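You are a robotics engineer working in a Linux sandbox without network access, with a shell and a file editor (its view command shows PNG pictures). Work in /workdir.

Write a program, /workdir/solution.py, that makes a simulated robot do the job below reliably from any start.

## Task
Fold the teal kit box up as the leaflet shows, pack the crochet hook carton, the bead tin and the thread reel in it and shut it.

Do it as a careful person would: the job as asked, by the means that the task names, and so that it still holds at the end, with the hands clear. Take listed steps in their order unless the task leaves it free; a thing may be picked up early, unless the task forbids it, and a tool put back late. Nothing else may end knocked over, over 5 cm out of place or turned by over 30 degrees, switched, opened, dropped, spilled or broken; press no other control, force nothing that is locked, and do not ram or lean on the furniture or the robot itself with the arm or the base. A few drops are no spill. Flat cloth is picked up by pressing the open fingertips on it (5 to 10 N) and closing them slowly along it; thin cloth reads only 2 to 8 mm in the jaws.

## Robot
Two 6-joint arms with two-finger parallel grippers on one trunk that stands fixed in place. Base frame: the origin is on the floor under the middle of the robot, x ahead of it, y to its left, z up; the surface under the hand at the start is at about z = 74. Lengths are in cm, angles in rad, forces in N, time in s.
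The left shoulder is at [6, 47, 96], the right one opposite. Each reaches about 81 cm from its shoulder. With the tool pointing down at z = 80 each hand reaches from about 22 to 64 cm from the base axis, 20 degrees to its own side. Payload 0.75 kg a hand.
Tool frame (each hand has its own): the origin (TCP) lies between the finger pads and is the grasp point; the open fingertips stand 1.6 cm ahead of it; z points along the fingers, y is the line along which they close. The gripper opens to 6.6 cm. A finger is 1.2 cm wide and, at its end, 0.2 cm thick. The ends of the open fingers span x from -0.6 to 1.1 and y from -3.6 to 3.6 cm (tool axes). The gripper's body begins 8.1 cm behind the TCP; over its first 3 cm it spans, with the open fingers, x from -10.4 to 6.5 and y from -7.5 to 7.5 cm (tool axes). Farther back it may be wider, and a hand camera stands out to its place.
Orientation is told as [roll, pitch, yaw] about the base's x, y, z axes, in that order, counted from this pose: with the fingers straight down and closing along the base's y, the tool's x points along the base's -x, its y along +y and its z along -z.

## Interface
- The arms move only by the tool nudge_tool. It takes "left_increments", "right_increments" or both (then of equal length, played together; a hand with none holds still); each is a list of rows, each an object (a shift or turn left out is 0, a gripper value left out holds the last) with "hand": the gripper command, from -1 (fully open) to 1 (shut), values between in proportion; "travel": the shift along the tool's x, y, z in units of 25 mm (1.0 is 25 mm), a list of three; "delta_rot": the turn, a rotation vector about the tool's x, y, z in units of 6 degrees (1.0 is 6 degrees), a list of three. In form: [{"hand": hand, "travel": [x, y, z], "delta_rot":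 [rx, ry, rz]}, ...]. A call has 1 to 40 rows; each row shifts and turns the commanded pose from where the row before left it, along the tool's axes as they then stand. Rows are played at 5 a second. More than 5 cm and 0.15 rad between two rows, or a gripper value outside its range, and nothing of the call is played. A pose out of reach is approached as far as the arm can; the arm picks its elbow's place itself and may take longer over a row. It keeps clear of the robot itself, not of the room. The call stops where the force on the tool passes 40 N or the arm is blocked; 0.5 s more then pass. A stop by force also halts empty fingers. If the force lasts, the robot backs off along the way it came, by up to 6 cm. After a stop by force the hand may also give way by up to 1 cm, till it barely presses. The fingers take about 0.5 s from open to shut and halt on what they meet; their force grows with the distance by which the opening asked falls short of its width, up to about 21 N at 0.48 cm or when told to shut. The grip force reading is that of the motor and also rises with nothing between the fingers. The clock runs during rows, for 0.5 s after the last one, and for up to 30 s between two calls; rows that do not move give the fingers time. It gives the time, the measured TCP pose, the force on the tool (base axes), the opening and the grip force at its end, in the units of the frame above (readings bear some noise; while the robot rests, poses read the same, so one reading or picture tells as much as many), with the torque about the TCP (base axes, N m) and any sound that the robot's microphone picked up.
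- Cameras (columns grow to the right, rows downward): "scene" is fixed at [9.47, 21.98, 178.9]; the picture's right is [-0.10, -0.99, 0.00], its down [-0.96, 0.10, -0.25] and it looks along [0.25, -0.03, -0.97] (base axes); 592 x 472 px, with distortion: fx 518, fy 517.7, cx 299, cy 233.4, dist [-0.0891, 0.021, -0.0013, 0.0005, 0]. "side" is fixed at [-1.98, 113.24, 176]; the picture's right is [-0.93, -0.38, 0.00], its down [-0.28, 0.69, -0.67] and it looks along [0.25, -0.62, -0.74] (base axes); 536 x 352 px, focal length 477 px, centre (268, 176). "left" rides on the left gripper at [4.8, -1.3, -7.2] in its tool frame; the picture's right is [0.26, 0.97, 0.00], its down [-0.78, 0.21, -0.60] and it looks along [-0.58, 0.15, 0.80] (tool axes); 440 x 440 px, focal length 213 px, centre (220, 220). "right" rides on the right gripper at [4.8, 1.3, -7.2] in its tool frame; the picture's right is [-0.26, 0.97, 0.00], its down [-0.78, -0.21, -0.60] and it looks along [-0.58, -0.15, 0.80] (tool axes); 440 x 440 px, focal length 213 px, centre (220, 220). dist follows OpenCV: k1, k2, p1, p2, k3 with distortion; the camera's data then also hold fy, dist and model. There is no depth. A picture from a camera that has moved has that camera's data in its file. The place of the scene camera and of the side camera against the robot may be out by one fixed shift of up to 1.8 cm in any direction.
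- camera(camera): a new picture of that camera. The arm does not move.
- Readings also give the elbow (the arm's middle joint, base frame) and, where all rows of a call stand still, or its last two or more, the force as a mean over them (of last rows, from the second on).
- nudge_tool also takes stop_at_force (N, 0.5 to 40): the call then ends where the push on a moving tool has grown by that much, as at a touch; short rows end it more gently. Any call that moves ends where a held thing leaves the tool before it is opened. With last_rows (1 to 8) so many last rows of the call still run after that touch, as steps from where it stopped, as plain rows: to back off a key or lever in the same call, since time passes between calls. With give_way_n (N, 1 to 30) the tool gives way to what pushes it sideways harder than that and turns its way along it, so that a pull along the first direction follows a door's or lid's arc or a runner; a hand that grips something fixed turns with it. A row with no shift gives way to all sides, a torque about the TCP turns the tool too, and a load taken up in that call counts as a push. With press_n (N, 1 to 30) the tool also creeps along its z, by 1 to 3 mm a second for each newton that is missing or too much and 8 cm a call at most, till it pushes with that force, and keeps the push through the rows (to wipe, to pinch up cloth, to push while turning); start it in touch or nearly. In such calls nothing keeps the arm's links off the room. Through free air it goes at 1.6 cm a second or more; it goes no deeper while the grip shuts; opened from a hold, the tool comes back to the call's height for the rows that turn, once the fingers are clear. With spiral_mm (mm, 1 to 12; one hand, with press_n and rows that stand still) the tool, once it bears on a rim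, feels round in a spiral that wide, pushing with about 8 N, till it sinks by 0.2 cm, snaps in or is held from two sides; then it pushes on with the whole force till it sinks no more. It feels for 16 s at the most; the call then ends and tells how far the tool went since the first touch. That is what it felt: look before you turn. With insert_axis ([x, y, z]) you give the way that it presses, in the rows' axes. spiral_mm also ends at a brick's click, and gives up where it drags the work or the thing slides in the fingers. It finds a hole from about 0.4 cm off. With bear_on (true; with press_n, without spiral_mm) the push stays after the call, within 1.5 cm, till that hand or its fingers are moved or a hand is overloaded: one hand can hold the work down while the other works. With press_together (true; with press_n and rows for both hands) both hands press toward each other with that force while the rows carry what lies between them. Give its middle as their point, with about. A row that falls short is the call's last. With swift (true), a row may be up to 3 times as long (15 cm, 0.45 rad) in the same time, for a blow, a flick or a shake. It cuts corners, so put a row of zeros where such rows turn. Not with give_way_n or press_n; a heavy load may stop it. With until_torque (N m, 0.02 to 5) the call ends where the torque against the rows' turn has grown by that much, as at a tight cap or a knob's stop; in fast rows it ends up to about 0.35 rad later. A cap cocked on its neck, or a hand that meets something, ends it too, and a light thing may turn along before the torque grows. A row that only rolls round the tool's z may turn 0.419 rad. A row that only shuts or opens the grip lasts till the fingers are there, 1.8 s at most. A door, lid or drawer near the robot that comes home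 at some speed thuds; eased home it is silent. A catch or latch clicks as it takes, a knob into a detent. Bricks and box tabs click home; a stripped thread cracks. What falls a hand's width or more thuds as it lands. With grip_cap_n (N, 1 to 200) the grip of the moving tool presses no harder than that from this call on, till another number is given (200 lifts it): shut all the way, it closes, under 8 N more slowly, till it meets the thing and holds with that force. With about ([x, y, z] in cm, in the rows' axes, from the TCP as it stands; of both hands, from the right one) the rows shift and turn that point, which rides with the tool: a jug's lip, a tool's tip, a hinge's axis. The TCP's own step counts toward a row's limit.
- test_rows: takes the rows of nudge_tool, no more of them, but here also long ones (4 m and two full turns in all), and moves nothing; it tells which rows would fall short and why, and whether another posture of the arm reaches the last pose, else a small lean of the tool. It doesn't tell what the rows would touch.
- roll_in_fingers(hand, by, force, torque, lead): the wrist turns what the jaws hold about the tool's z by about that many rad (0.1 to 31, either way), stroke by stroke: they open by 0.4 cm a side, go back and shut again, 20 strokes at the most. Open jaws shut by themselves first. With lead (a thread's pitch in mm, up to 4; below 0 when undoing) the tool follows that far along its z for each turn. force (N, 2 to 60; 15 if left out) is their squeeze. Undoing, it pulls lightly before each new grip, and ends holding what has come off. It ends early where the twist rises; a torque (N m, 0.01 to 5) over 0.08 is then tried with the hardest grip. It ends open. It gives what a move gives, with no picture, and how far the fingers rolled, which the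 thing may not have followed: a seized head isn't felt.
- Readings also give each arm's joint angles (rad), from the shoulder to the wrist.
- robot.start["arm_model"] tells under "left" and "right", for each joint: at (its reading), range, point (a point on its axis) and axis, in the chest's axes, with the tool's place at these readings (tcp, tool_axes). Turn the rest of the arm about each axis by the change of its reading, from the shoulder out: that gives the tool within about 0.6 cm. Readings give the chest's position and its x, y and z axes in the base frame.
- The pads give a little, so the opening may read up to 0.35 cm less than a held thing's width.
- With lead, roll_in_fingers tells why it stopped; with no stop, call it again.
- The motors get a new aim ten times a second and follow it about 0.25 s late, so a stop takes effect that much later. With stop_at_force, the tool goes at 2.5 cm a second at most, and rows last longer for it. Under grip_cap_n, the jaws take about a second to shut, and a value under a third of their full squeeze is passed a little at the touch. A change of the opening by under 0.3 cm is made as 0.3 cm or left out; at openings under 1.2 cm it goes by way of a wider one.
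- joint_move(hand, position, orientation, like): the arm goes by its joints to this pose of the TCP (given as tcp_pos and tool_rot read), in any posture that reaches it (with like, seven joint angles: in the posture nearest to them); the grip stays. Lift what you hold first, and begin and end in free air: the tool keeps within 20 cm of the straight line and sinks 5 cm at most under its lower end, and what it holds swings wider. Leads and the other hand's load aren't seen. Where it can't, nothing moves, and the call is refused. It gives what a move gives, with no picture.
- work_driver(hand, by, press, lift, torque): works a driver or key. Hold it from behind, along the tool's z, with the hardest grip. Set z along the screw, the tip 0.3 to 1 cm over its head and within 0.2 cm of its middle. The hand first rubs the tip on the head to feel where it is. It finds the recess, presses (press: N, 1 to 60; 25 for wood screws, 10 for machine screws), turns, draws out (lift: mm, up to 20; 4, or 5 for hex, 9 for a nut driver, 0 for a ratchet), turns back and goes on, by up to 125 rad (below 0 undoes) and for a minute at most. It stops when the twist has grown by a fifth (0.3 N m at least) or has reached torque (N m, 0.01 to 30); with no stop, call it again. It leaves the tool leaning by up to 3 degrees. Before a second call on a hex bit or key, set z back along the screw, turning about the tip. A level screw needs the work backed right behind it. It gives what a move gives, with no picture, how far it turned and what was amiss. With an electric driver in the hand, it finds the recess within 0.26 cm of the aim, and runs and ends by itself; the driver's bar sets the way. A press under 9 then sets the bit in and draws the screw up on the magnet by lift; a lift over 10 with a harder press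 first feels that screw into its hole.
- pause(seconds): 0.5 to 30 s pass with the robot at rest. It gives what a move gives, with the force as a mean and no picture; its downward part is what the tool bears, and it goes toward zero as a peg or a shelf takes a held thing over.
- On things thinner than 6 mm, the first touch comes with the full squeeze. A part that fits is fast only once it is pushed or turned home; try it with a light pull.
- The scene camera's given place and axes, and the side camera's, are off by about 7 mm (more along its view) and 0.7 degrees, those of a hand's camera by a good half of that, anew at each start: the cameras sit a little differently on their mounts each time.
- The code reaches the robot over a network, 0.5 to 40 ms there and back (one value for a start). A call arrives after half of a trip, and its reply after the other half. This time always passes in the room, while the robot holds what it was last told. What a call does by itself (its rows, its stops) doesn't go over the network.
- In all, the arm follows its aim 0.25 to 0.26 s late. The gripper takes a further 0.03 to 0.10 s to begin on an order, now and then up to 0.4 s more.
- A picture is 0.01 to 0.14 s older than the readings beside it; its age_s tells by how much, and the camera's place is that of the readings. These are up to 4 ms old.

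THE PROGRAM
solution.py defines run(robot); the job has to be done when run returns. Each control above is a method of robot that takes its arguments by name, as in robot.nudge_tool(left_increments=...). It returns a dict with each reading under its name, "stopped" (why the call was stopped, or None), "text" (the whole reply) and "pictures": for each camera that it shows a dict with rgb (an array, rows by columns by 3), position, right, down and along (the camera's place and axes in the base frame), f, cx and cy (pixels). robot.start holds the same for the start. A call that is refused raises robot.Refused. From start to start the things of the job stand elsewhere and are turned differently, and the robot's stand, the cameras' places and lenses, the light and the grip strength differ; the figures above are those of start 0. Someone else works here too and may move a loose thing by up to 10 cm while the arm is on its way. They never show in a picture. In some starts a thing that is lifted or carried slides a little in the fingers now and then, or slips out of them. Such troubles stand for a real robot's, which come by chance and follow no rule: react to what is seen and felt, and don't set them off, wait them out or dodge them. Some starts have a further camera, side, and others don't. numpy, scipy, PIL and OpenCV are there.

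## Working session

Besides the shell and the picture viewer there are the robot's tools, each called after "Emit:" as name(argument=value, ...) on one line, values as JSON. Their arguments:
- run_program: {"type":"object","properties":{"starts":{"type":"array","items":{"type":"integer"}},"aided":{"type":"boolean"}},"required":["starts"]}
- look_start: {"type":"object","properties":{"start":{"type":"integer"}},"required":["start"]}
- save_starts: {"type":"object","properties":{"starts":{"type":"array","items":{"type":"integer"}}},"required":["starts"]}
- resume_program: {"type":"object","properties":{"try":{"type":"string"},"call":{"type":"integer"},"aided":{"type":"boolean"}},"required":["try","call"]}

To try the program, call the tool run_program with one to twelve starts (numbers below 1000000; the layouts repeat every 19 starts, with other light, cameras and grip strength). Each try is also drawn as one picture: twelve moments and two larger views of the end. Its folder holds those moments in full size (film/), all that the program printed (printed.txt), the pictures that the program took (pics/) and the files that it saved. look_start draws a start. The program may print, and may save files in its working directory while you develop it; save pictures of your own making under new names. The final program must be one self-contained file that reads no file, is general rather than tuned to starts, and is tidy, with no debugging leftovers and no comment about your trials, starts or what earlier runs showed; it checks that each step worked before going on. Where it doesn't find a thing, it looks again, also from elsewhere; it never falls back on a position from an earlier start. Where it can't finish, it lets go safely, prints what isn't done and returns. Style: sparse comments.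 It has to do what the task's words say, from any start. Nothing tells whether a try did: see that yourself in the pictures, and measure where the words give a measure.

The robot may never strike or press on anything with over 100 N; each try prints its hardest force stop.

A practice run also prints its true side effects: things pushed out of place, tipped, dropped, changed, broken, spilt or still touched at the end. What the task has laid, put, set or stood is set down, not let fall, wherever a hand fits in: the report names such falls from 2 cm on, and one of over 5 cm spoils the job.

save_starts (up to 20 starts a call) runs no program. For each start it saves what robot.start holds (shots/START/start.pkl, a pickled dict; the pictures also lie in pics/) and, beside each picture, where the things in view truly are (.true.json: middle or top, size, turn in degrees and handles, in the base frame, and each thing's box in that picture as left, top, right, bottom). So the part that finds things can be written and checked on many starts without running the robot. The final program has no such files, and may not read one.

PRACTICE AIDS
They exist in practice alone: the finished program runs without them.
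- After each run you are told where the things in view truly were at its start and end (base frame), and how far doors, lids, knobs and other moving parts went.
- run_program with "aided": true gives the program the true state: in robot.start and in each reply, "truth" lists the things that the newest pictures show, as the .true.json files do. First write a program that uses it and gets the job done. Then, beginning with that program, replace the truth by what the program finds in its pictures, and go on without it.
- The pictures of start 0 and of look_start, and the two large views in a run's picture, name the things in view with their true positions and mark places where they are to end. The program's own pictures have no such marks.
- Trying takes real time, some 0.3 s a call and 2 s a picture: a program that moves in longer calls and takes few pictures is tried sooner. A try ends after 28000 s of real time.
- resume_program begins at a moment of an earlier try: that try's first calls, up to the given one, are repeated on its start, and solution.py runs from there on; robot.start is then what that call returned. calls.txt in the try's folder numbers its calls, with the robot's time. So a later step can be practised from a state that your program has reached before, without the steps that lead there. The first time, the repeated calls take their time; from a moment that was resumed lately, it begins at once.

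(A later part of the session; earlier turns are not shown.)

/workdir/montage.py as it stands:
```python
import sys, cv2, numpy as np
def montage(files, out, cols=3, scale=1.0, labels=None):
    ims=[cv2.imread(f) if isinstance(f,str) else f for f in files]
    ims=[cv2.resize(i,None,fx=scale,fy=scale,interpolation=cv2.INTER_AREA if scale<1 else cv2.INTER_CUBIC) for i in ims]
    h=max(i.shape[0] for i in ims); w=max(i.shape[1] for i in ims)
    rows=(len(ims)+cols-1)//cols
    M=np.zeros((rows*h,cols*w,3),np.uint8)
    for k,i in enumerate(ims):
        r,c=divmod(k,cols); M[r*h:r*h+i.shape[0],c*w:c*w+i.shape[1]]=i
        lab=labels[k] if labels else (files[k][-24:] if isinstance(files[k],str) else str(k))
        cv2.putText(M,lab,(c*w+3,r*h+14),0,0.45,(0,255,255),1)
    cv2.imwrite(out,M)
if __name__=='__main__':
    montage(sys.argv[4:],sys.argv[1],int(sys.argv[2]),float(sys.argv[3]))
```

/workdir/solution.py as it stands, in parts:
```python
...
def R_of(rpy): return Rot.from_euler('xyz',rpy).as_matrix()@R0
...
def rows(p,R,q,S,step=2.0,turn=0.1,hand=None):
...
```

View /workdir/runs/003_start0/film.png

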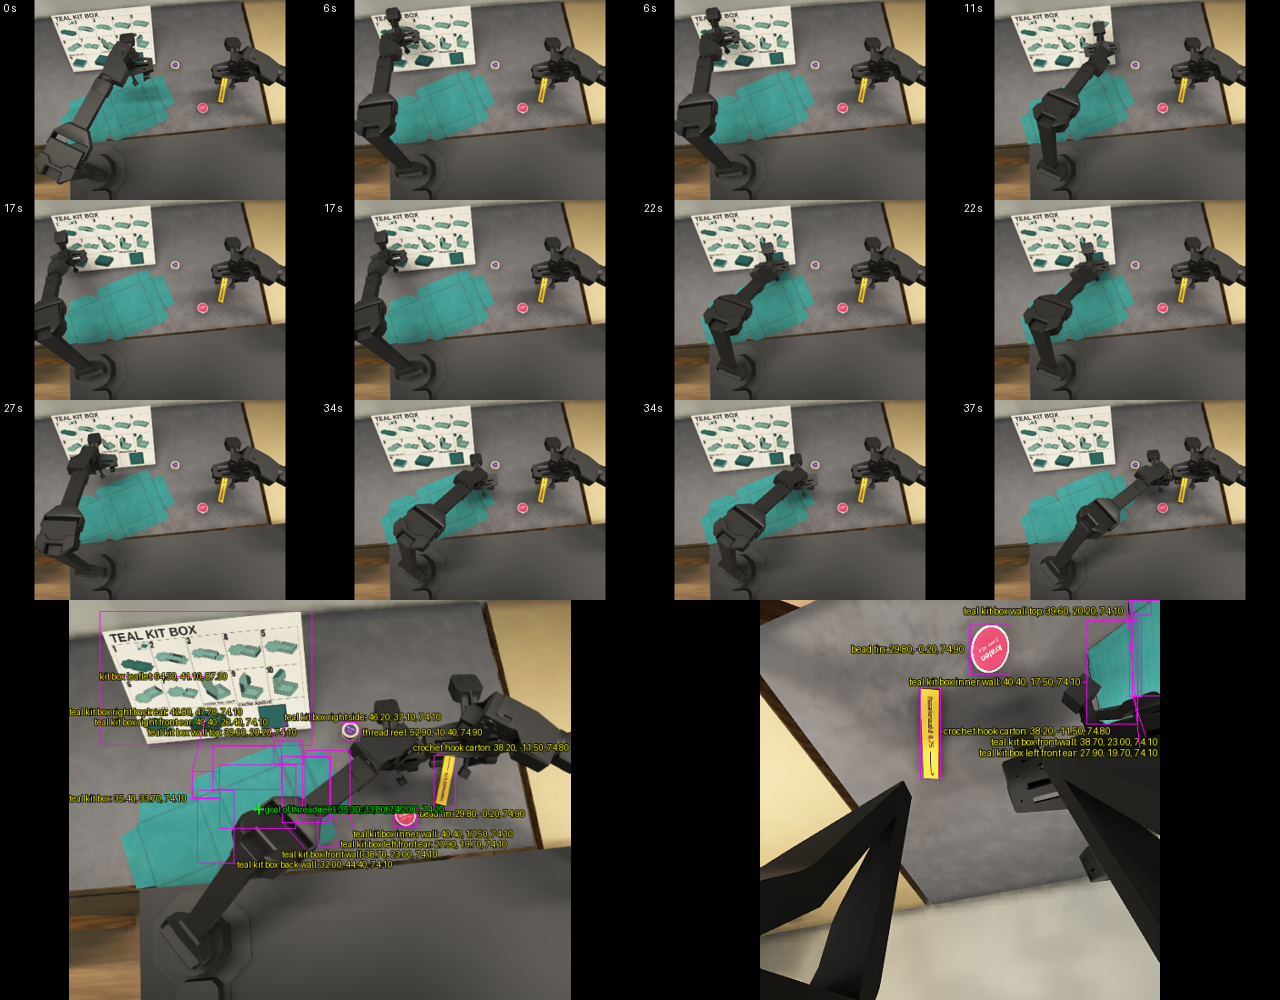

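```bash
cd /workdir
python3 - <<'E'
s=open('solution.py').read()
s=s[:s.index('def run')]+'''
def brief(r):
    t=[l for l in r['text'].split('\\n') if not l.startswith(('right_','chest','left_m','left_el','left_fi','left_gr','left joints'))]
    print(' | '.join(t))
def run(robot):
    st=robot.start
    p=np.array(st['left_tcp_pos']);R=R_of(st['left_tool_rot'])
    for q,rpy in [((52,30,86),(0,-.6,0)),((42,30,92),(0,0,0)),((42,30,92),(0,0.3,0)),((42,30,92),(0,0.5,0))]:
        q=np.array(q,float);S=R_of(rpy)
        rr=rows(p,R,q,S)
        print('TEST',robot.test_rows(left_increments=rr)['text'][:400])
        r=robot.nudge_tool(left_increments=rr)
        brief(r)
        p,R=q,S
'''
open('solution.py','w').write(s)
E
```

```text
(no output)
```

Emit:
run_program(starts=[0])

```text
start 0: the program ran to its end; ended at 7 s after 8 calls; force stops 0; side effects: none; picture: runs/004_start0/film.png
truly, at the start (base frame, cm): teal kit box middle [35.4, 33.7, 74.1], turned 17.0 degrees; crochet hook carton middle [38.2, -11.5, 74.8], turned -20.0 degrees; teal kit box inside top [35.3, 33.8, 74.2], turned 17.0 degrees; bead tin middle [29.8, -0.2, 74.9], turned -77.0 degrees; thread reel middle [52.9, 10.4, 74.9], turned -125.0 degrees; teal kit box front wall middle [38.7, 23.0, 74.1], turned to -0.0 degrees (shut 90.0, open 0.0); teal kit box wall top middle [39.6, 20.2, 74.1], turned to -0.0 degrees (shut 90.0, open 0.0); teal kit box inner wall middle [40.4, 17.5, 74.1], turned to -0.0 degrees (shut 90.0, open 0.0); teal kit box right front ear middle [49.4, 26.4, 74.1], turned to -0.0 degrees (shut 90.0, open 0.0); teal kit box right side middle [46.2, 37.1, 74.1], turned to -0.0 degrees (shut 90.0, open 0.0); teal kit box left front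 ear middle [27.9, 19.7, 74.1], turned to -0.0 degrees (shut 90.0, open 0.0); teal kit box left side middle [24.6, 30.3, 74.1], turned to -0.0 degrees (shut 90.0, open 0.0); teal kit box back wall middle [32.0, 44.4, 74.1], turned to -0.0 degrees (shut 90.0, open 0.0); teal kit box right back ear middle [42.8, 47.7, 74.1], turned to 0.0 degrees (shut 90.0, open 0.0); teal kit box left back ear middle [21.3, 40.9, 74.1], turned to 0.0 degrees (shut 90.0, open 0.0); kit box leaflet middle [64.5, 41.1, 87.3], turned -90.0 degrees
truly, at the end (base frame, cm): teal kit box middle [35.4, 33.7, 74.1], turned 17.0 degrees; crochet hook carton middle [38.2, -11.5, 74.8], turned -20.0 degrees; teal kit box inside top [35.3, 33.8, 74.2], turned 17.0 degrees; bead tin middle [29.8, -0.2, 74.9], turned -77.0 degrees; thread reel middle [52.9, 10.4, 74.9], turned -125.0 degrees; teal kit box right side middle [46.2, 37.1, 74.1], turned to -0.0 degrees (shut 90.0, open 0.0); teal kit box front wall middle [38.7, 23.0, 74.1], turned to -0.0 degrees (shut 90.0, open 0.0); teal kit box right front ear middle [49.4, 26.4, 74.1], turned to -0.0 degrees (shut 90.0, open 0.0); teal kit box wall top middle [39.6, 20.2, 74.1], turned to -0.0 degrees (shut 90.0, open 0.0); teal kit box inner wall middle [40.4, 17.5, 74.1], turned to -0.0 degrees (shut 90.0, open 0.0); teal kit box back wall middle [32.0, 44.4, 74.1], turned to -0.0 degrees (shut 90.0, open 0.0); teal kit box right back ear middle [42.8, 47.7, 74.1], turned to 0.0 degrees (shut 90.0, open 0.0); teal kit box left side middle [24.6, 30.3, 74.1], turned to -0.0 degrees (shut 90.0, open 0.0); teal kit box left front ear middle [27.9, 19.7, 74.1], turned to -0.0 degrees (shut 90.0, open 0.0); kit box leaflet middle [64.5, 41.1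, 87.3], turned -90.0 degrees; teal kit box left back ear middle [21.3, 40.9, 74.1], turned to 0.0 degrees (shut 90.0, open 0.0)
truly, parts that move: teal kit box front wall turns from 90 (shut) to 0 (open) degrees: -0 at the start, -0 to -0 on the way, -0 at the end; teal kit box wall top turns from 90 (shut) to 0 (open) degrees: -0 at the start, -0 to -0 on the way, -0 at the end; teal kit box inner wall turns from 90 (shut) to 0 (open) degrees: -0 at the start, -0 to -0 on the way, -0 at the end; teal kit box right front ear turns from 90 (shut) to 0 (open) degrees: -0 at the start, -0 to -0 on the way, -0 at the end; teal kit box right side turns from 90 (shut) to 0 (open) degrees: -0 at the start, -0 to -0 on the way, -0 at the end; teal kit box left front ear turns from 90 (shut) to 0 (open) degrees: -0 at the start, -0 to -0 on the way, -0 at the end; teal kit box left side turns from 90 (shut) to 0 (open) degrees: -0 at the start, -0 to -0 on the way, -0 at the end; teal kit box back wall turns from 90 (shut) to 0 (open) degrees: -0 at the start, -0 to -0 on the way, -0 at the end
TEST every row is in reach
time_s: 3.0 | left_tcp_pos: [52.1, 29.75, 86.72] | left_tool_rot: [-0.004, -0.605, 0.009] | left_contact_force: [0.4, -2.0, 4.0] | left_joint angles: [0.461, 0.342, 0.0, 1.92, -0.689, 0.412, 1.04]
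TEST every row is in reach
time_s: 4.7 | left_tcp_pos: [41.95, 30.22, 90.97] | left_tool_rot: [0.011, 0.015, -0.004] | left_contact_force: [-0.6, -0.3, -6.6] | left_joint angles: [0.438, 0.241, 0.0, 1.77, -0.002, 1.15, 0.435]
TEST every row is in reach
time_s: 5.8 | left_tcp_pos: [41.93, 30.08, 92.27] | left_tool_rot: [-0.004, 0.284, -0.004] | left_contact_force: [-11.4, 4.0, -1.6] | left_joint angles: [0.386, 0.38, 0.0, 1.539, 0.108, 1.489, 0.358]
TEST every row is in reach
time_s: 7.0 | left_tcp_pos: [41.96, 30.09, 92.29] | left_tool_rot: [0.002, 0.487, -0.002] | left_contact_force: [-12.7, 4.5, -1.3] | left_joint angles: [0.358, 0.511, 0.0, 1.374, 0.164, 1.716, 0.342]
```

```bash
cd /workdir; cat > xlib.py <<'E'
import numpy as np, cv2, json, pickle
from scipy.spatial.transform import Rotation as Rot
R0=np.diag([-1.,1,-1])
def R_of(rpy): return Rot.from_euler('xyz',rpy).as_matrix()@R0
def rpy_of(R): return Rot.from_matrix(R@R0).as_euler('xyz')
def rv2R(v): return Rot.from_rotvec(v).as_matrix()
def A(*a): return np.array(a,float)
def unit(v): return np.asarray(v,float)/np.linalg.norm(v)
def frame(z,y):
    z=unit(z); y=np.asarray(y,float); y=unit(y-z*(y@z)); return np.column_stack([np.cross(y,z),y,z])
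def grip(gap): return float(np.clip(1-2*gap/6.6,-1,1))
class Bot:
    def __init__(s,robot):
        s.r=robot; s.last=robot.start; s.cmd={}; s.log=[]; s.n=0; s.truth={}
        for a in ('left','right'): s.sync(a)
        s.note(robot.start,'start')
    def pose(s,a): return np.array(s.last[a+'_tcp_pos']),R_of(s.last[a+'_tool_rot'])
    def sync(s,a): s.cmd[a]=s.pose(a)
    def note(s,r,tag):
        for t in r.get('truth',[]) or []: s.truth[t['name'].replace('teal kit box ','').replace('teal kit ','')]=t
        s.log.append(dict(r,tag=tag,cmd=dict(s.cmd),n=s.n))
    def save(s): pickle.dump(s.log,open('log.pkl','wb'))
    def rows(s,a,way,step,turn):
        p,R=s.cmd[a]; out=[]
        for w in way:
            q,S=np.array(w[0],float),w[1]
            rv=Rot.from_matrix(R.T@S).as_rotvec()
            n=int(max(1,np.ceil(np.linalg.norm(q-p)/step-1e-6),np.ceil(np.linalg.norm(rv)/turn-1e-6)))
            Rk=R
            for k in range(n):
                r={'travel':[float(v) for v in Rk.T@(q-p)/n/2.5],'delta_rot':[float(v) for v in rv/n/np.radians(6)]}
                if len(w)>2 and w[2] is not None: r['hand']=grip(w[2])
                out.append(r); Rk=Rk@rv2R(rv/n)
            p,R=q,S
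        return out,(p,R)
    def move(s,left=None,right=None,step=3.0,turn=0.12,tag='',**kw):
        rows={};end={}
        for a,w in (('left',left),('right',right)):
            if w: rows[a],end[a]=s.rows(a,w,step,turn)
        n=max(len(v) for v in rows.values())
        for a in rows: rows[a]+=[{'travel':[0,0,0]}]*(n-len(rows[a]))
        for k in range(0,n,40):
            r=s.r.nudge_tool(**{a+'_increments':v[k:k+40] for a,v in rows.items()},**kw); s.n+=1
            s.last=r
            extra=[l for l in r['text'].split('\n') if not l.startswith(('left_','right_','chest','time_s','left joints','right joints'))]
            if r['stopped'] or extra: print('   >>',s.n,r['stopped'],extra)
            if r['stopped']: break
        for a in rows:
            if r['stopped']: s.sync(a)
            else: s.cmd[a]=end[a]
        s.note(r,tag); return r
    def cam(s,c,tag=''):
        r=s.r.camera(camera=c); s.n+=1; s.note(r,tag)
        if 'left_tcp_pos' in r: s.last=r
        return r['pictures'][c]
    def show(s,a,tag=''):
        p,R=s.pose(a); q,S=s.cmd[a]
        print(s.n,tag,a,'p',p.round(2),'err',(p-q).round(2),np.degrees(Rot.from_matrix(R@S.T).as_rotvec()).round(1),'F',s.last[a+'_contact_force'],'gap',s.last[a+'_finger_gap'])
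    def angles(s):
        return ' '.join('%s=%.0f'%(''.join(w[0] for w in k.split()),t['now']) for k,t in s.truth.items() if 'now' in t)+' box %s %s'%(s.truth['box']['centre'],s.truth['box']['yaw'])+' tilt %s'%s.truth['box']['tilt']
def run(robot):
    b=Bot(robot)
    try: job(b)
    finally: b.save()
E
cat > mk.sh <<'E'
#!/bin/bash
cat xlib.py "$@" > solution.py
E
chmod +x mk.sh
cat > e1.py <<'E'
def job(b):
    t=b.truth['box']; c=A(*t['centre']); yaw=np.radians(t['yaw'])
    B=rv2R([0,0,yaw])
    b.move(right=[((25,-35,100),R_of((0,0,0)))])
    for (u,v,h,pit,yw) in [(0,-14,20,.3,0),(0,-2,20,.3,0),(0,10,20,.3,0),(0,22,20,.3,0),(0,34,20,.3,0),(4,34,8,.3,0),(14,22,8,.3,0),(14,10,8,.3,0),(14,-12,8,.3,0),(0,-14,8,.3,0),(0,0,20,0,1.2),(0,0,20,0,-1.2),(0,0,20,0,0),(0,0,12,-.4,0)]:
        q=c+B@A(u,v,h)
        b.move(left=[(q,R_of((0,pit,yaw+yw)))]); b.show('left'); b.cam('left')
    b.move(left=[((30,70,105),R_of((0,0,0)))]); b.cam('scene')
    # look at the left hand from the right one
    b.move(left=[((38,4,92),R_of((0,0,0)))],right=[((38,-14,96),R_of((0.75,0,0))@rv2R([0,0,-np.pi/2]))]); b.show('left'); b.show('right'); b.cam('right')
    b.move(left=[((38,4,92),R_of((0,0,-np.pi/2)))]); b.cam('right')
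    b.move(left=[((38,4,92),R_of((0,0,-np.pi/2)),0)]); b.cam('right'); b.cam('left')
    b.move(left=[((38,4,92),R_of((0,0,0)),0)]); b.cam('right'); b.cam('scene')
E
./mk.sh e1.py
```

```text
(no output)
```

Emit:
run_program(starts=[2], aided=true)

```text
start 2: the program ran to its end; ended at 46 s after 41 calls; force stops 0; side effects: none; picture: runs/005_start2/film.png
truly, at the start (base frame, cm): teal kit box middle [46.5, 6.9, 74.1], turned -5.0 degrees; crochet hook carton middle [48.7, -27.4, 74.8], turned 29.0 degrees; teal kit box inside top [46.5, 7.0, 74.2], turned -5.0 degrees; bead tin middle [43.2, -17.1, 74.9], turned -57.0 degrees; thread reel middle [59.7, -13.8, 74.9], turned -64.0 degrees; teal kit box left side middle [35.2, 7.9, 74.1], turned to -0.0 degrees (shut 90.0, open 0.0); teal kit box left front ear middle [34.3, -3.2, 74.1], turned to -0.0 degrees (shut 90.0, open 0.0); teal kit box left back ear middle [36.2, 18.9, 74.1], turned to 0.0 degrees (shut 90.0, open 0.0); teal kit box front wall middle [45.6, -4.2, 74.1], turned to -0.0 degrees (shut 90.0, open 0.0); teal kit box inner wall middle [45.1, -10.0, 74.1], turned to -0.0 degrees (shut 90.0, open 0.0); teal kit box back wall middle [47.5, 18.0, 74.1], turned to -0.0 degrees (shut 90.0, open 0.0); teal kit box wall top middle [45.3, -7.2, 74.1], turned to -0.0 degrees (shut 90.0, open 0.0); teal kit box right side middle [57.8, 5.9, 74.1], turned to -0.0 degrees (shut 90.0, open 0.0); teal kit box left lid wing middle [38.1, 30.0, 74.1], turned to 0.0 degrees (shut 90.0, open 0.0); teal kit box right front ear middle [56.8, -5.2, 74.1], turned to -0.0 degrees (shut 90.0, open 0.0); teal kit box lid middle [48.4, 28.8, 74.1], turned to 0.0 degrees (shut 90.0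, open 0.0)
truly, at the end (base frame, cm): teal kit box middle [46.5, 6.9, 74.1], turned -5.0 degrees; crochet hook carton middle [48.7, -27.4, 74.8], turned 29.0 degrees; teal kit box inside top [46.5, 7.0, 74.2], turned -5.0 degrees; bead tin middle [43.2, -17.1, 74.9], turned -57.0 degrees; thread reel middle [59.7, -13.8, 74.9], turned -64.0 degrees; teal kit box left lid wing middle [38.1, 30.0, 74.1], turned to 0.0 degrees (shut 90.0, open 0.0); teal kit box left back ear middle [36.2, 18.9, 74.1], turned to 0.0 degrees (shut 90.0, open 0.0); teal kit box inner wall middle [45.1, -10.0, 74.1], turned to -0.0 degrees (shut 90.0, open 0.0); teal kit box wall top middle [45.3, -7.2, 74.1], turned to -0.0 degrees (shut 90.0, open 0.0); teal kit box left front ear middle [34.3, -3.2, 74.1], turned to -0.0 degrees (shut 90.0, open 0.0); teal kit box front wall middle [45.6, -4.2, 74.1], turned to -0.0 degrees (shut 90.0, open 0.0); teal kit box lid middle [48.4, 28.8, 74.1], turned to 0.0 degrees (shut 90.0, open 0.0); teal kit box back wall middle [47.5, 18.0, 74.1], turned to -0.0 degrees (shut 90.0, open 0.0); teal kit box left side middle [35.2, 7.9, 74.1], turned to -0.0 degrees (shut 90.0, open 0.0); teal kit box lid flap middle [49.3, 39.1, 74.1], turned to 0.0 degrees (shut 90.0, open 0.0); teal kit box right front ear middle [56.8, -5.2, 74.1], turned to -0.0 degrees (shut 90.0, open 0.0)
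truly, parts that move: teal kit box left side turns from 90 (shut) to 0 (open) degrees: -0 at the start, -0 to -0 on the way, -0 at the end; teal kit box left front ear turns from 90 (shut) to 0 (open) degrees: -0 at the start, -0 to -0 on the way, -0 at the end; teal kit box left back ear turns from 90 (shut) to 0 (open) degrees: 0 at the start, 0 to 0 on the way, 0 at the end; teal kit box front wall turns from 90 (shut) to 0 (open) degrees: -0 at the start, -0 to -0 on the way, -0 at the end; teal kit box inner wall turns from 90 (shut) to 0 (open) degrees: -0 at the start, -0 to -0 on the way, -0 at the end; teal kit box back wall turns from 90 (shut) to 0 (open) degrees: -0 at the start, -0 to -0 on the way, -0 at the end; teal kit box wall top turns from 90 (shut) to 0 (open) degrees: -0 at the start, -0 to -0 on the way, -0 at the end; teal kit box right side turns from 90 (shut) to 0 (open) degrees: -0 at the start, -0 to -0 on the way, -0 at the end
   >> 2 None ['left hand out of reach, approached as far as the arm can: row 3 (row 3: the arm is stretched; short by 2.8 cm and 0.052 rad)']
2  left p [38.36  1.76 97.33] err [-6.92  8.81  3.23] [ -0.9 -11.8   3.2] F [-6.7, 9.5, -1.0] gap 6.6
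4  left p [38.7  13.45 96.03] err [-7.63  8.54  1.93] [  0.5 -10.1   3.4] F [12.2, -11.8, 2.1] gap 6.6
6  left p [38.95 25.43 96.24] err [-8.42  8.57  2.14] [ -0.1 -10.    3.4] F [10.8, -7.8, 0.7] gap 6.6
8  left p [39.26 37.5  96.38] err [-9.16  8.68  2.28] [-0.8 -9.9  3.4] F [13.4, -4.3, 1.0] gap 6.6
10  left p [39.47 49.68 96.39] err [-9.99  8.91  2.29] [-1.5 -9.9  3.6] F [1.7, 0.6, -3.0] gap 6.6
12  left p [45.45 49.54 86.19] err [-8.    9.12  4.09] [ -1.3 -10.9   3.4] F [-11.1, -0.8, 0.4] gap 6.6
14  left p [55.27 37.39 88.19] err [-7.09  9.79  6.09] [ -1.  -11.1   3.4] F [-15.8, 3.7, -0.1] gap 6.6
16  left p [54.86 25.5  88.32] err [-6.46  9.86  6.22] [ -0.9 -11.3   3.4] F [-17.9, 8.1, -2.2] gap 6.6
   >> 18 None ['left hand out of reach, approached as far as the arm can: row 4 (row 4: the arm is stretched; short by 1.7 cm and 0.0 rad)']
18  left p [54.72 16.03 89.03] err [-4.68 22.3   6.93] [ -1.3 -12.2   3.4] F [-14.0, 8.4, 3.6] gap 6.6
20  left p [40.92 14.67 83.58] err [-4.36 21.72  1.48] [ 1.  -9.7  3. ] F [12.1, -10.7, -3.6] gap 6.6
22  left p [39.06 28.25 96.26] err [-7.44 21.35  2.16] [ -0.5 -10.3   3. ] F [10.9, -7.6, -0.3] gap 6.6
24  left p [38.96 28.51 96.39] err [-7.54 21.61  2.29] [ -0.3 -10.5   3.3] F [2.3, -2.1, -2.5] gap 6.6
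26  left p [38.91 28.55 96.42] err [-7.59 21.65  2.32] [ -0.3 -10.2   2.5] F [3.5, -2.5, -3.0] gap 6.6
28  left p [40.84 28.45 89.99] err [-5.66 21.55  3.89] [ -1.4 -11.4   4. ] F [0.9, 0.0, 6.1] gap 6.6
32  left p [31.02 25.43 93.4 ] err [-6.98 21.43  1.4 ] [ -0.8 -11.2   3.2] F [-6.2, 7.3, -0.7] gap 6.6
32  right p [ 37.72 -14.18  96.17] err [-0.28 -0.18  0.17] [ 0.1 -0.5 -0.1] F [-8.6, -3.7, 0.2] gap 6.6
```

```bash
cd /workdir; python3 - <<'E'
s=open('xlib.py').read()
s=s.replace("""            if r['stopped']: break
        for a in rows:
            if r['stopped']: s.sync(a)""","""            cut=bool(r['stopped']) or 'out of reach' in r['text']
            if cut: break
        for a in rows:
            if cut: s.sync(a)""")
s=s.replace("class Bot:","""SH={'left':A(6,47,96),'right':A(6,-47,96)}
def ik(a,p,R):
    w=p-20*R[:,2]-SH[a]; r=np.hypot(w[0],w[1]); d=np.hypot(r,w[2]); L1,L2=30.594,30.0
    if d>L1+L2-.05: return None
    psi=np.arctan2(w[1],w[0])
    el=np.arctan2(w[2],r)+np.arccos((L1*L1+d*d-L2*L2)/(2*L1*d))
    q2=np.pi/2-el-np.arctan2(6,30); q4=np.arccos((d*d-L1*L1-L2*L2)/(2*L1*L2))
    e=A(np.cos(psi),np.sin(psi),0); n=A(-e[1],e[0],0)
    f=e*np.cos(el-q4)+A(0,0,1)*np.sin(el-q4); dn=np.cross(n,f)
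    z=R[:,2]; q6=np.arccos(np.clip(z@f,-1,1)); roll=np.arctan2(z@n,z@dn)
    n6=unit(np.cross(f,z)); q7=np.arctan2(np.cross(n6,R[:,1])@z,n6@R[:,1])
    return A(psi,q2,q4,roll,q6,q7,d)
class Bot:""")
open('xlib.py','w').write(s)
E
python3 - <<'E'
from xlib import *
L=pickle.load(open('runs/005_start2/log.pkl','rb'))
for r in L[::4]:
    for a in ('left','right'):
        if a+'_tcp_pos' in r: print(a,ik(a,A(*r[a+'_tcp_pos']),R_of(r[a+'_tool_rot'])).round(3),r[a+'_joint angles'])
print(L[3].keys())
E
cat > e1.py <<'E'
def job(b):
    t=b.truth['box']; c=A(*t['centre']); yaw=np.radians(t['yaw'])
    B=rv2R([0,0,yaw])
    b.move(right=[((25,-35,100),R_of((0,0,0)))])
    for (u,v,h,pit,yw) in [(0,-12,20,0,0),(0,-2,20,0,0),(0,10,20,0,0),(0,22,20,0,0),(0,34,20,0,0),(4,34,8,.3,0),(10,22,8,.3,0),(10,10,8,.3,0),(10,-8,8,.2,0),(0,-10,8,.2,0),(0,0,20,0,1.2),(0,0,20,0,-1.2),(0,0,20,0,0),(0,0,12,-.4,0)]:
        q=c+B@A(u,v,h); S=R_of((0,pit,yaw+yw))
        if ik('left',q,S) is None: print('skip',u,v); continue
        b.move(left=[(q,S)]); b.show('left'); b.cam('left')
    b.move(left=[((30,70,105),R_of((0,0,0)))]); b.cam('scene')
    b.move(left=[((33,4,92),R_of((0,0,0)))],right=[((33,-10,92),R_of((0.6,0,0))@rv2R([0,0,-np.pi/2]))]); b.show('left'); b.show('right'); b.cam('right')
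    b.move(left=[((33,4,92),R_of((0,0,-np.pi/2)))]); b.cam('right')
    b.move(left=[((33,4,92),R_of((0,0,-np.pi/2)),0)]); b.cam('right'); b.cam('left')
    b.move(left=[((33,4,92),R_of((0,0,0)),0)]); b.cam('right'); b.cam('scene')
E
./mk.sh e1.py
```

```text
left [-9.5600e-01  5.2800e-01  8.7800e-01  1.0000e-03  1.5520e+00 -9.5400e-01
  5.4847e+01] [0.956, 0.529, 0.0, 1.073, 0.0, 1.552, 0.955]
right [ 6.4000e-01  1.7600e-01  1.3970e+00 -1.0000e-03  1.3810e+00  6.3800e-01
  4.6402e+01] [0.639, 0.178, 0.0, 1.593, 0.0, 1.381, 0.637]
left [-0.768  0.48   1.026 -0.07   1.542 -0.738 52.789] [0.768, 0.482, 0.0, 1.222, 0.07, 1.541, 0.735]
right [ 5.6500e-01 -4.1600e-01  1.9890e+00  2.0000e-03  1.3740e+00  5.6200e-01
  3.3022e+01] [0.565, -0.414, 0.0, 2.185, 0.002, 1.374, 0.562]
left [-2.5900e-01  8.3000e-02  1.6010e+00 -3.4000e-02  1.3830e+00 -2.2300e-01
  4.2191e+01] [0.26, 0.086, 0.0, 1.798, 0.033, 1.382, 0.223]
right [ 5.6500e-01 -4.1700e-01  1.9910e+00  2.0000e-03  1.3740e+00  5.6300e-01
  3.2978e+01] [0.565, -0.415, 0.0, 2.187, 0.002, 1.374, 0.562]
left [ 6.500e-02  3.620e-01  1.568e+00 -2.000e-03  1.122e+00  9.600e-02
  4.290e+01] [-0.066, 0.363, 0.0, 1.765, 0.002, 1.122, -0.098]
right [ 5.6500e-01 -4.1800e-01  1.9920e+00  3.0000e-03  1.3750e+00  5.6200e-01
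  3.2951e+01] [0.565, -0.415, 0.0, 2.189, 0.003, 1.374, 0.562]
left [-3.9900e-01  7.9400e-01  7.3100e-01 -4.1000e-02  1.5140e+00 -3.6600e-01
  5.6597e+01] [0.4, 0.798, 0.0, 0.925, 0.04, 1.517, 0.365]
right [ 5.6400e-01 -4.1900e-01  1.9930e+00  3.0000e-03  1.3750e+00  5.6200e-01
  3.2932e+01] [0.564, -0.417, 0.0, 2.189, 0.003, 1.375, 0.562]
left [-0.721  0.647  1.171 -0.066  1.246 -0.666 50.499] [0.719, 0.649, 0.0, 1.367, 0.068, 1.248, 0.665]
right [ 5.6500e-01 -4.2000e-01  1.9930e+00  3.0000e-03  1.3750e+00  5.6200e-01
  3.2916e+01] [0.564, -0.417, 0.0, 2.189, 0.003, 1.375, 0.562]
left [-5.6300e-01  1.1000e-02  1.6980e+00  1.1100e-01  1.0820e+00  6.2100e-01
  4.0044e+01] [0.564, 0.014, 0.0, 1.892, -0.112, 1.084, -0.621]
right [ 5.6400e-01 -4.2100e-01  1.9940e+00  3.0000e-03  1.3760e+00  5.6200e-01
  3.2895e+01] [0.564, -0.419, 0.0, 2.19, 0.003, 1.375, 0.56]
left [-6.5600e-01  2.6000e-02  2.0480e+00  7.7500e-01  4.8600e-01 -1.2670e+00
  3.1513e+01] [0.654, 0.028, 0.0, 2.243, -0.773, 0.485, 1.264]
right [ 5.6500e-01 -4.2200e-01  1.9950e+00  3.0000e-03  1.3750e+00  5.6200e-01
  3.2876e+01] [0.564, -0.421, 0.0, 2.19, 0.003, 1.375, 0.56]
left [-0.792 -0.091  1.928  0.162  0.97  -0.931 34.564] [0.791, -0.089, 0.0, 2.124, -0.161, 0.97, 0.929]
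right [ 0.545  0.149  1.709  0.882  0.851 -1.554 39.781] [0.546, 0.152, 0.0, 1.906, 0.881, 0.85, -1.555]
left [-0.796 -0.086  1.918  0.166  0.969  0.635 34.795] [0.796, -0.084, 0.0, 2.114, -0.168, 0.969, -0.635]
right [ 0.545  0.151  1.706  0.884  0.851 -1.556 39.853] [0.546, 0.152, 0.0, 1.902, 0.881, 0.85, -1.555]
dict_keys(['stopped', 'text', 'taken', 'truth', 'pictures', 'tag', 'cmd', 'n'])
```

Emit:
run_program(starts=[8], aided=true)

```text
start 8: the program ran to its end; ended at 45 s after 39 calls; force stops 0; side effects: none; picture: runs/006_start8/film.png
truly, at the start (base frame, cm): teal kit box middle [44.6, 20.3, 74.1], turned 4.0 degrees; crochet hook carton middle [44.6, -14.8, 74.8], turned -8.0 degrees; teal kit box inside top [44.6, 20.4, 74.2], turned 4.0 degrees; bead tin middle [28.6, -8.7, 74.9], turned -98.0 degrees; thread reel middle [32.6, -1.0, 74.9], turned -67.0 degrees; teal kit box left side middle [33.3, 19.5, 74.1], turned to -0.0 degrees (shut 90.0, open 0.0); teal kit box left front ear middle [34.2, 8.3, 74.1], turned to -0.0 degrees (shut 90.0, open 0.0); teal kit box front wall middle [45.5, 9.2, 74.1], turned to -0.0 degrees (shut 90.0, open 0.0); teal kit box left back ear middle [32.5, 30.5, 74.1], turned to 0.0 degrees (shut 90.0, open 0.0); teal kit box wall top middle [45.7, 6.3, 74.1], turned to -0.0 degrees (shut 90.0, open 0.0); teal kit box inner wall middle [45.9, 3.4, 74.1], turned to -0.0 degrees (shut 90.0, open 0.0); teal kit box back wall middle [43.7, 31.5, 74.1], turned to -0.0 degrees (shut 90.0, open 0.0); teal kit box right side middle [55.9, 21.2, 74.1], turned to -0.0 degrees (shut 90.0, open 0.0); teal kit box right front ear middle [56.7, 10.1, 74.1], turned to -0.0 degrees (shut 90.0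, open 0.0); teal kit box left lid wing middle [32.5, 41.8, 74.1], turned to 0.0 degrees (shut 90.0, open 0.0); teal kit box right back ear middle [55.0, 32.3, 74.1], turned to 0.0 degrees (shut 90.0, open 0.0)
truly, at the end (base frame, cm): teal kit box middle [44.6, 20.3, 74.1], turned 4.0 degrees; crochet hook carton middle [44.6, -14.8, 74.8], turned -8.0 degrees; teal kit box inside top [44.6, 20.4, 74.2], turned 4.0 degrees; bead tin middle [28.6, -8.7, 74.9], turned -98.0 degrees; thread reel middle [32.6, -1.0, 74.9], turned -67.0 degrees; teal kit box left front ear middle [34.2, 8.3, 74.1], turned to -0.0 degrees (shut 90.0, open 0.0); teal kit box wall top middle [45.7, 6.3, 74.1], turned to -0.0 degrees (shut 90.0, open 0.0); teal kit box inner wall middle [45.9, 3.4, 74.1], turned to -0.0 degrees (shut 90.0, open 0.0); teal kit box front wall middle [45.5, 9.2, 74.1], turned to -0.0 degrees (shut 90.0, open 0.0); teal kit box left side middle [33.3, 19.5, 74.1], turned to -0.0 degrees (shut 90.0, open 0.0); teal kit box right front ear middle [56.7, 10.1, 74.1], turned to -0.0 degrees (shut 90.0, open 0.0); teal kit box left back ear middle [32.5, 30.5, 74.1], turned to 0.0 degrees (shut 90.0, open 0.0); teal kit box right side middle [55.9, 21.2, 74.1], turned to -0.0 degrees (shut 90.0, open 0.0); teal kit box back wall middle [43.7, 31.5, 74.1], turned to -0.0 degrees (shut 90.0, open 0.0); teal kit box right back ear middle [55.0, 32.3, 74.1], turned to 0.0 degrees (shut 90.0, open 0.0); teal kit box left lid wing middle [32.5, 41.8, 74.1], turned to 0.0 degrees (shut 90.0, open 0.0)
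truly, parts that move: teal kit box left side turns from 90 (shut) to 0 (open) degrees: -0 at the start, -0 to -0 on the way, -0 at the end; teal kit box left front ear turns from 90 (shut) to 0 (open) degrees: -0 at the start, -0 to -0 on the way, -0 at the end; teal kit box front wall turns from 90 (shut) to 0 (open) degrees: -0 at the start, -0 to -0 on the way, -0 at the end; teal kit box left back ear turns from 90 (shut) to 0 (open) degrees: 0 at the start, 0 to 0 on the way, 0 at the end; teal kit box wall top turns from 90 (shut) to 0 (open) degrees: -0 at the start, -0 to -0 on the way, -0 at the end; teal kit box inner wall turns from 90 (shut) to 0 (open) degrees: -0 at the start, -0 to -0 on the way, -0 at the end; teal kit box back wall turns from 90 (shut) to 0 (open) degrees: -0 at the start, -0 to -0 on the way, -0 at the end; teal kit box right side turns from 90 (shut) to 0 (open) degrees: -0 at the start, -0 to -0 on the way, -0 at the end
2  left p [45.24  8.27 94.55] err [-0.2  -0.06  0.45] [0. 0. 0.] F [-16.6, 15.3, -4.2] gap 6.59
4  left p [44.77 18.18 92.81] err [ 0.03 -0.12 -1.29] [ 1.   1.6 -0. ] F [14.2, -11.1, -0.1] gap 6.59
6  left p [43.93 30.12 93.02] err [ 0.03 -0.16 -1.08] [0.4 1.5 0. ] F [13.4, -5.7, -0.8] gap 6.59
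8  left p [43.   42.04 93.13] err [-0.07 -0.21 -0.97] [-0.3  1.6 -0.1] F [13.3, -1.4, -0.7] gap 6.59
10  left p [42.11 53.88 93.19] err [-0.12 -0.34 -0.91] [-1.   1.4 -0.1] F [-2.3, 0.2, -6.1] gap 6.59
12  left p [46.15 54.06 82.09] err [-0.07 -0.44 -0.01] [-1.2 -0.2 -0. ] F [-12.4, -1.5, 2.3] gap 6.59
14  left p [52.8  42.69 82.06] err [-0.24 -0.25 -0.04] [-0.7 -0.  -0.1] F [-16.7, 1.3, 1.5] gap 6.59
16  left p [53.74 30.81 82.11] err [-0.14 -0.16  0.01] [-0.5 -0.  -0.1] F [-18.2, 5.7, 1.4] gap 6.59
skip 10 -8
18  left p [45.46 10.31 82.51] err [ 0.16 -0.01  0.41] [-0.3 -0.1  0.2] F [-16.0, 13.3, -0.3] gap 6.59
20  left p [44.56 20.1  92.74] err [-0.04 -0.2  -1.36] [ 0.2  1.3 -0.4] F [13.3, -9.8, -0.5] gap 6.59
22  left p [44.47 20.31 92.96] err [-0.13  0.01 -1.14] [0.5 1.6 0.2] F [-0.9, -0.1, -5.9] gap 6.59
24  left p [44.6  20.27 93.09] err [ 0.   -0.03 -1.01] [ 0.5  1.2 -0.3] F [5.2, -2.2, -2.5] gap 6.59
26  left p [44.49 20.25 85.35] err [-0.11 -0.05 -0.75] [0.5 1.2 0.4] F [9.3, -8.1, -2.4] gap 6.59
30  left p [32.81  4.21 92.22] err [-0.19  0.21  0.22] [-0.3 -0.1 -0.3] F [-8.0, 13.6, -1.6] gap 6.59
30  right p [ 33.05 -10.22  92.34] err [ 0.05 -0.22  0.34] [ 0.2 -0.3 -0.1] F [-7.4, -6.0, 0.0] gap 6.59
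```

```bash
cd /workdir; python3 - <<'E'
import glob,cv2
from montage import montage
fs=sorted(glob.glob('runs/006_start8/pics/*left.png'))[1:]
montage([cv2.rotate(cv2.imread(f),cv2.ROTATE_180) for f in fs[:12]],'v/m.png',4,1)
fs=sorted(glob.glob('runs/006_start8/pics/*right.png'))[1:]+sorted(glob.glob('runs/006_start8/pics/*left.png'))[-1:]
montage([cv2.rotate(cv2.imread(f),cv2.ROTATE_180) for f in fs],'v/m2.png',3,1.3)
E
ls runs/006_start8/pics/*scene.png
```

```text
runs/006_start8/pics/000_scene.png
runs/006_start8/pics/034_scene.png
runs/006_start8/pics/046_scene.png
```

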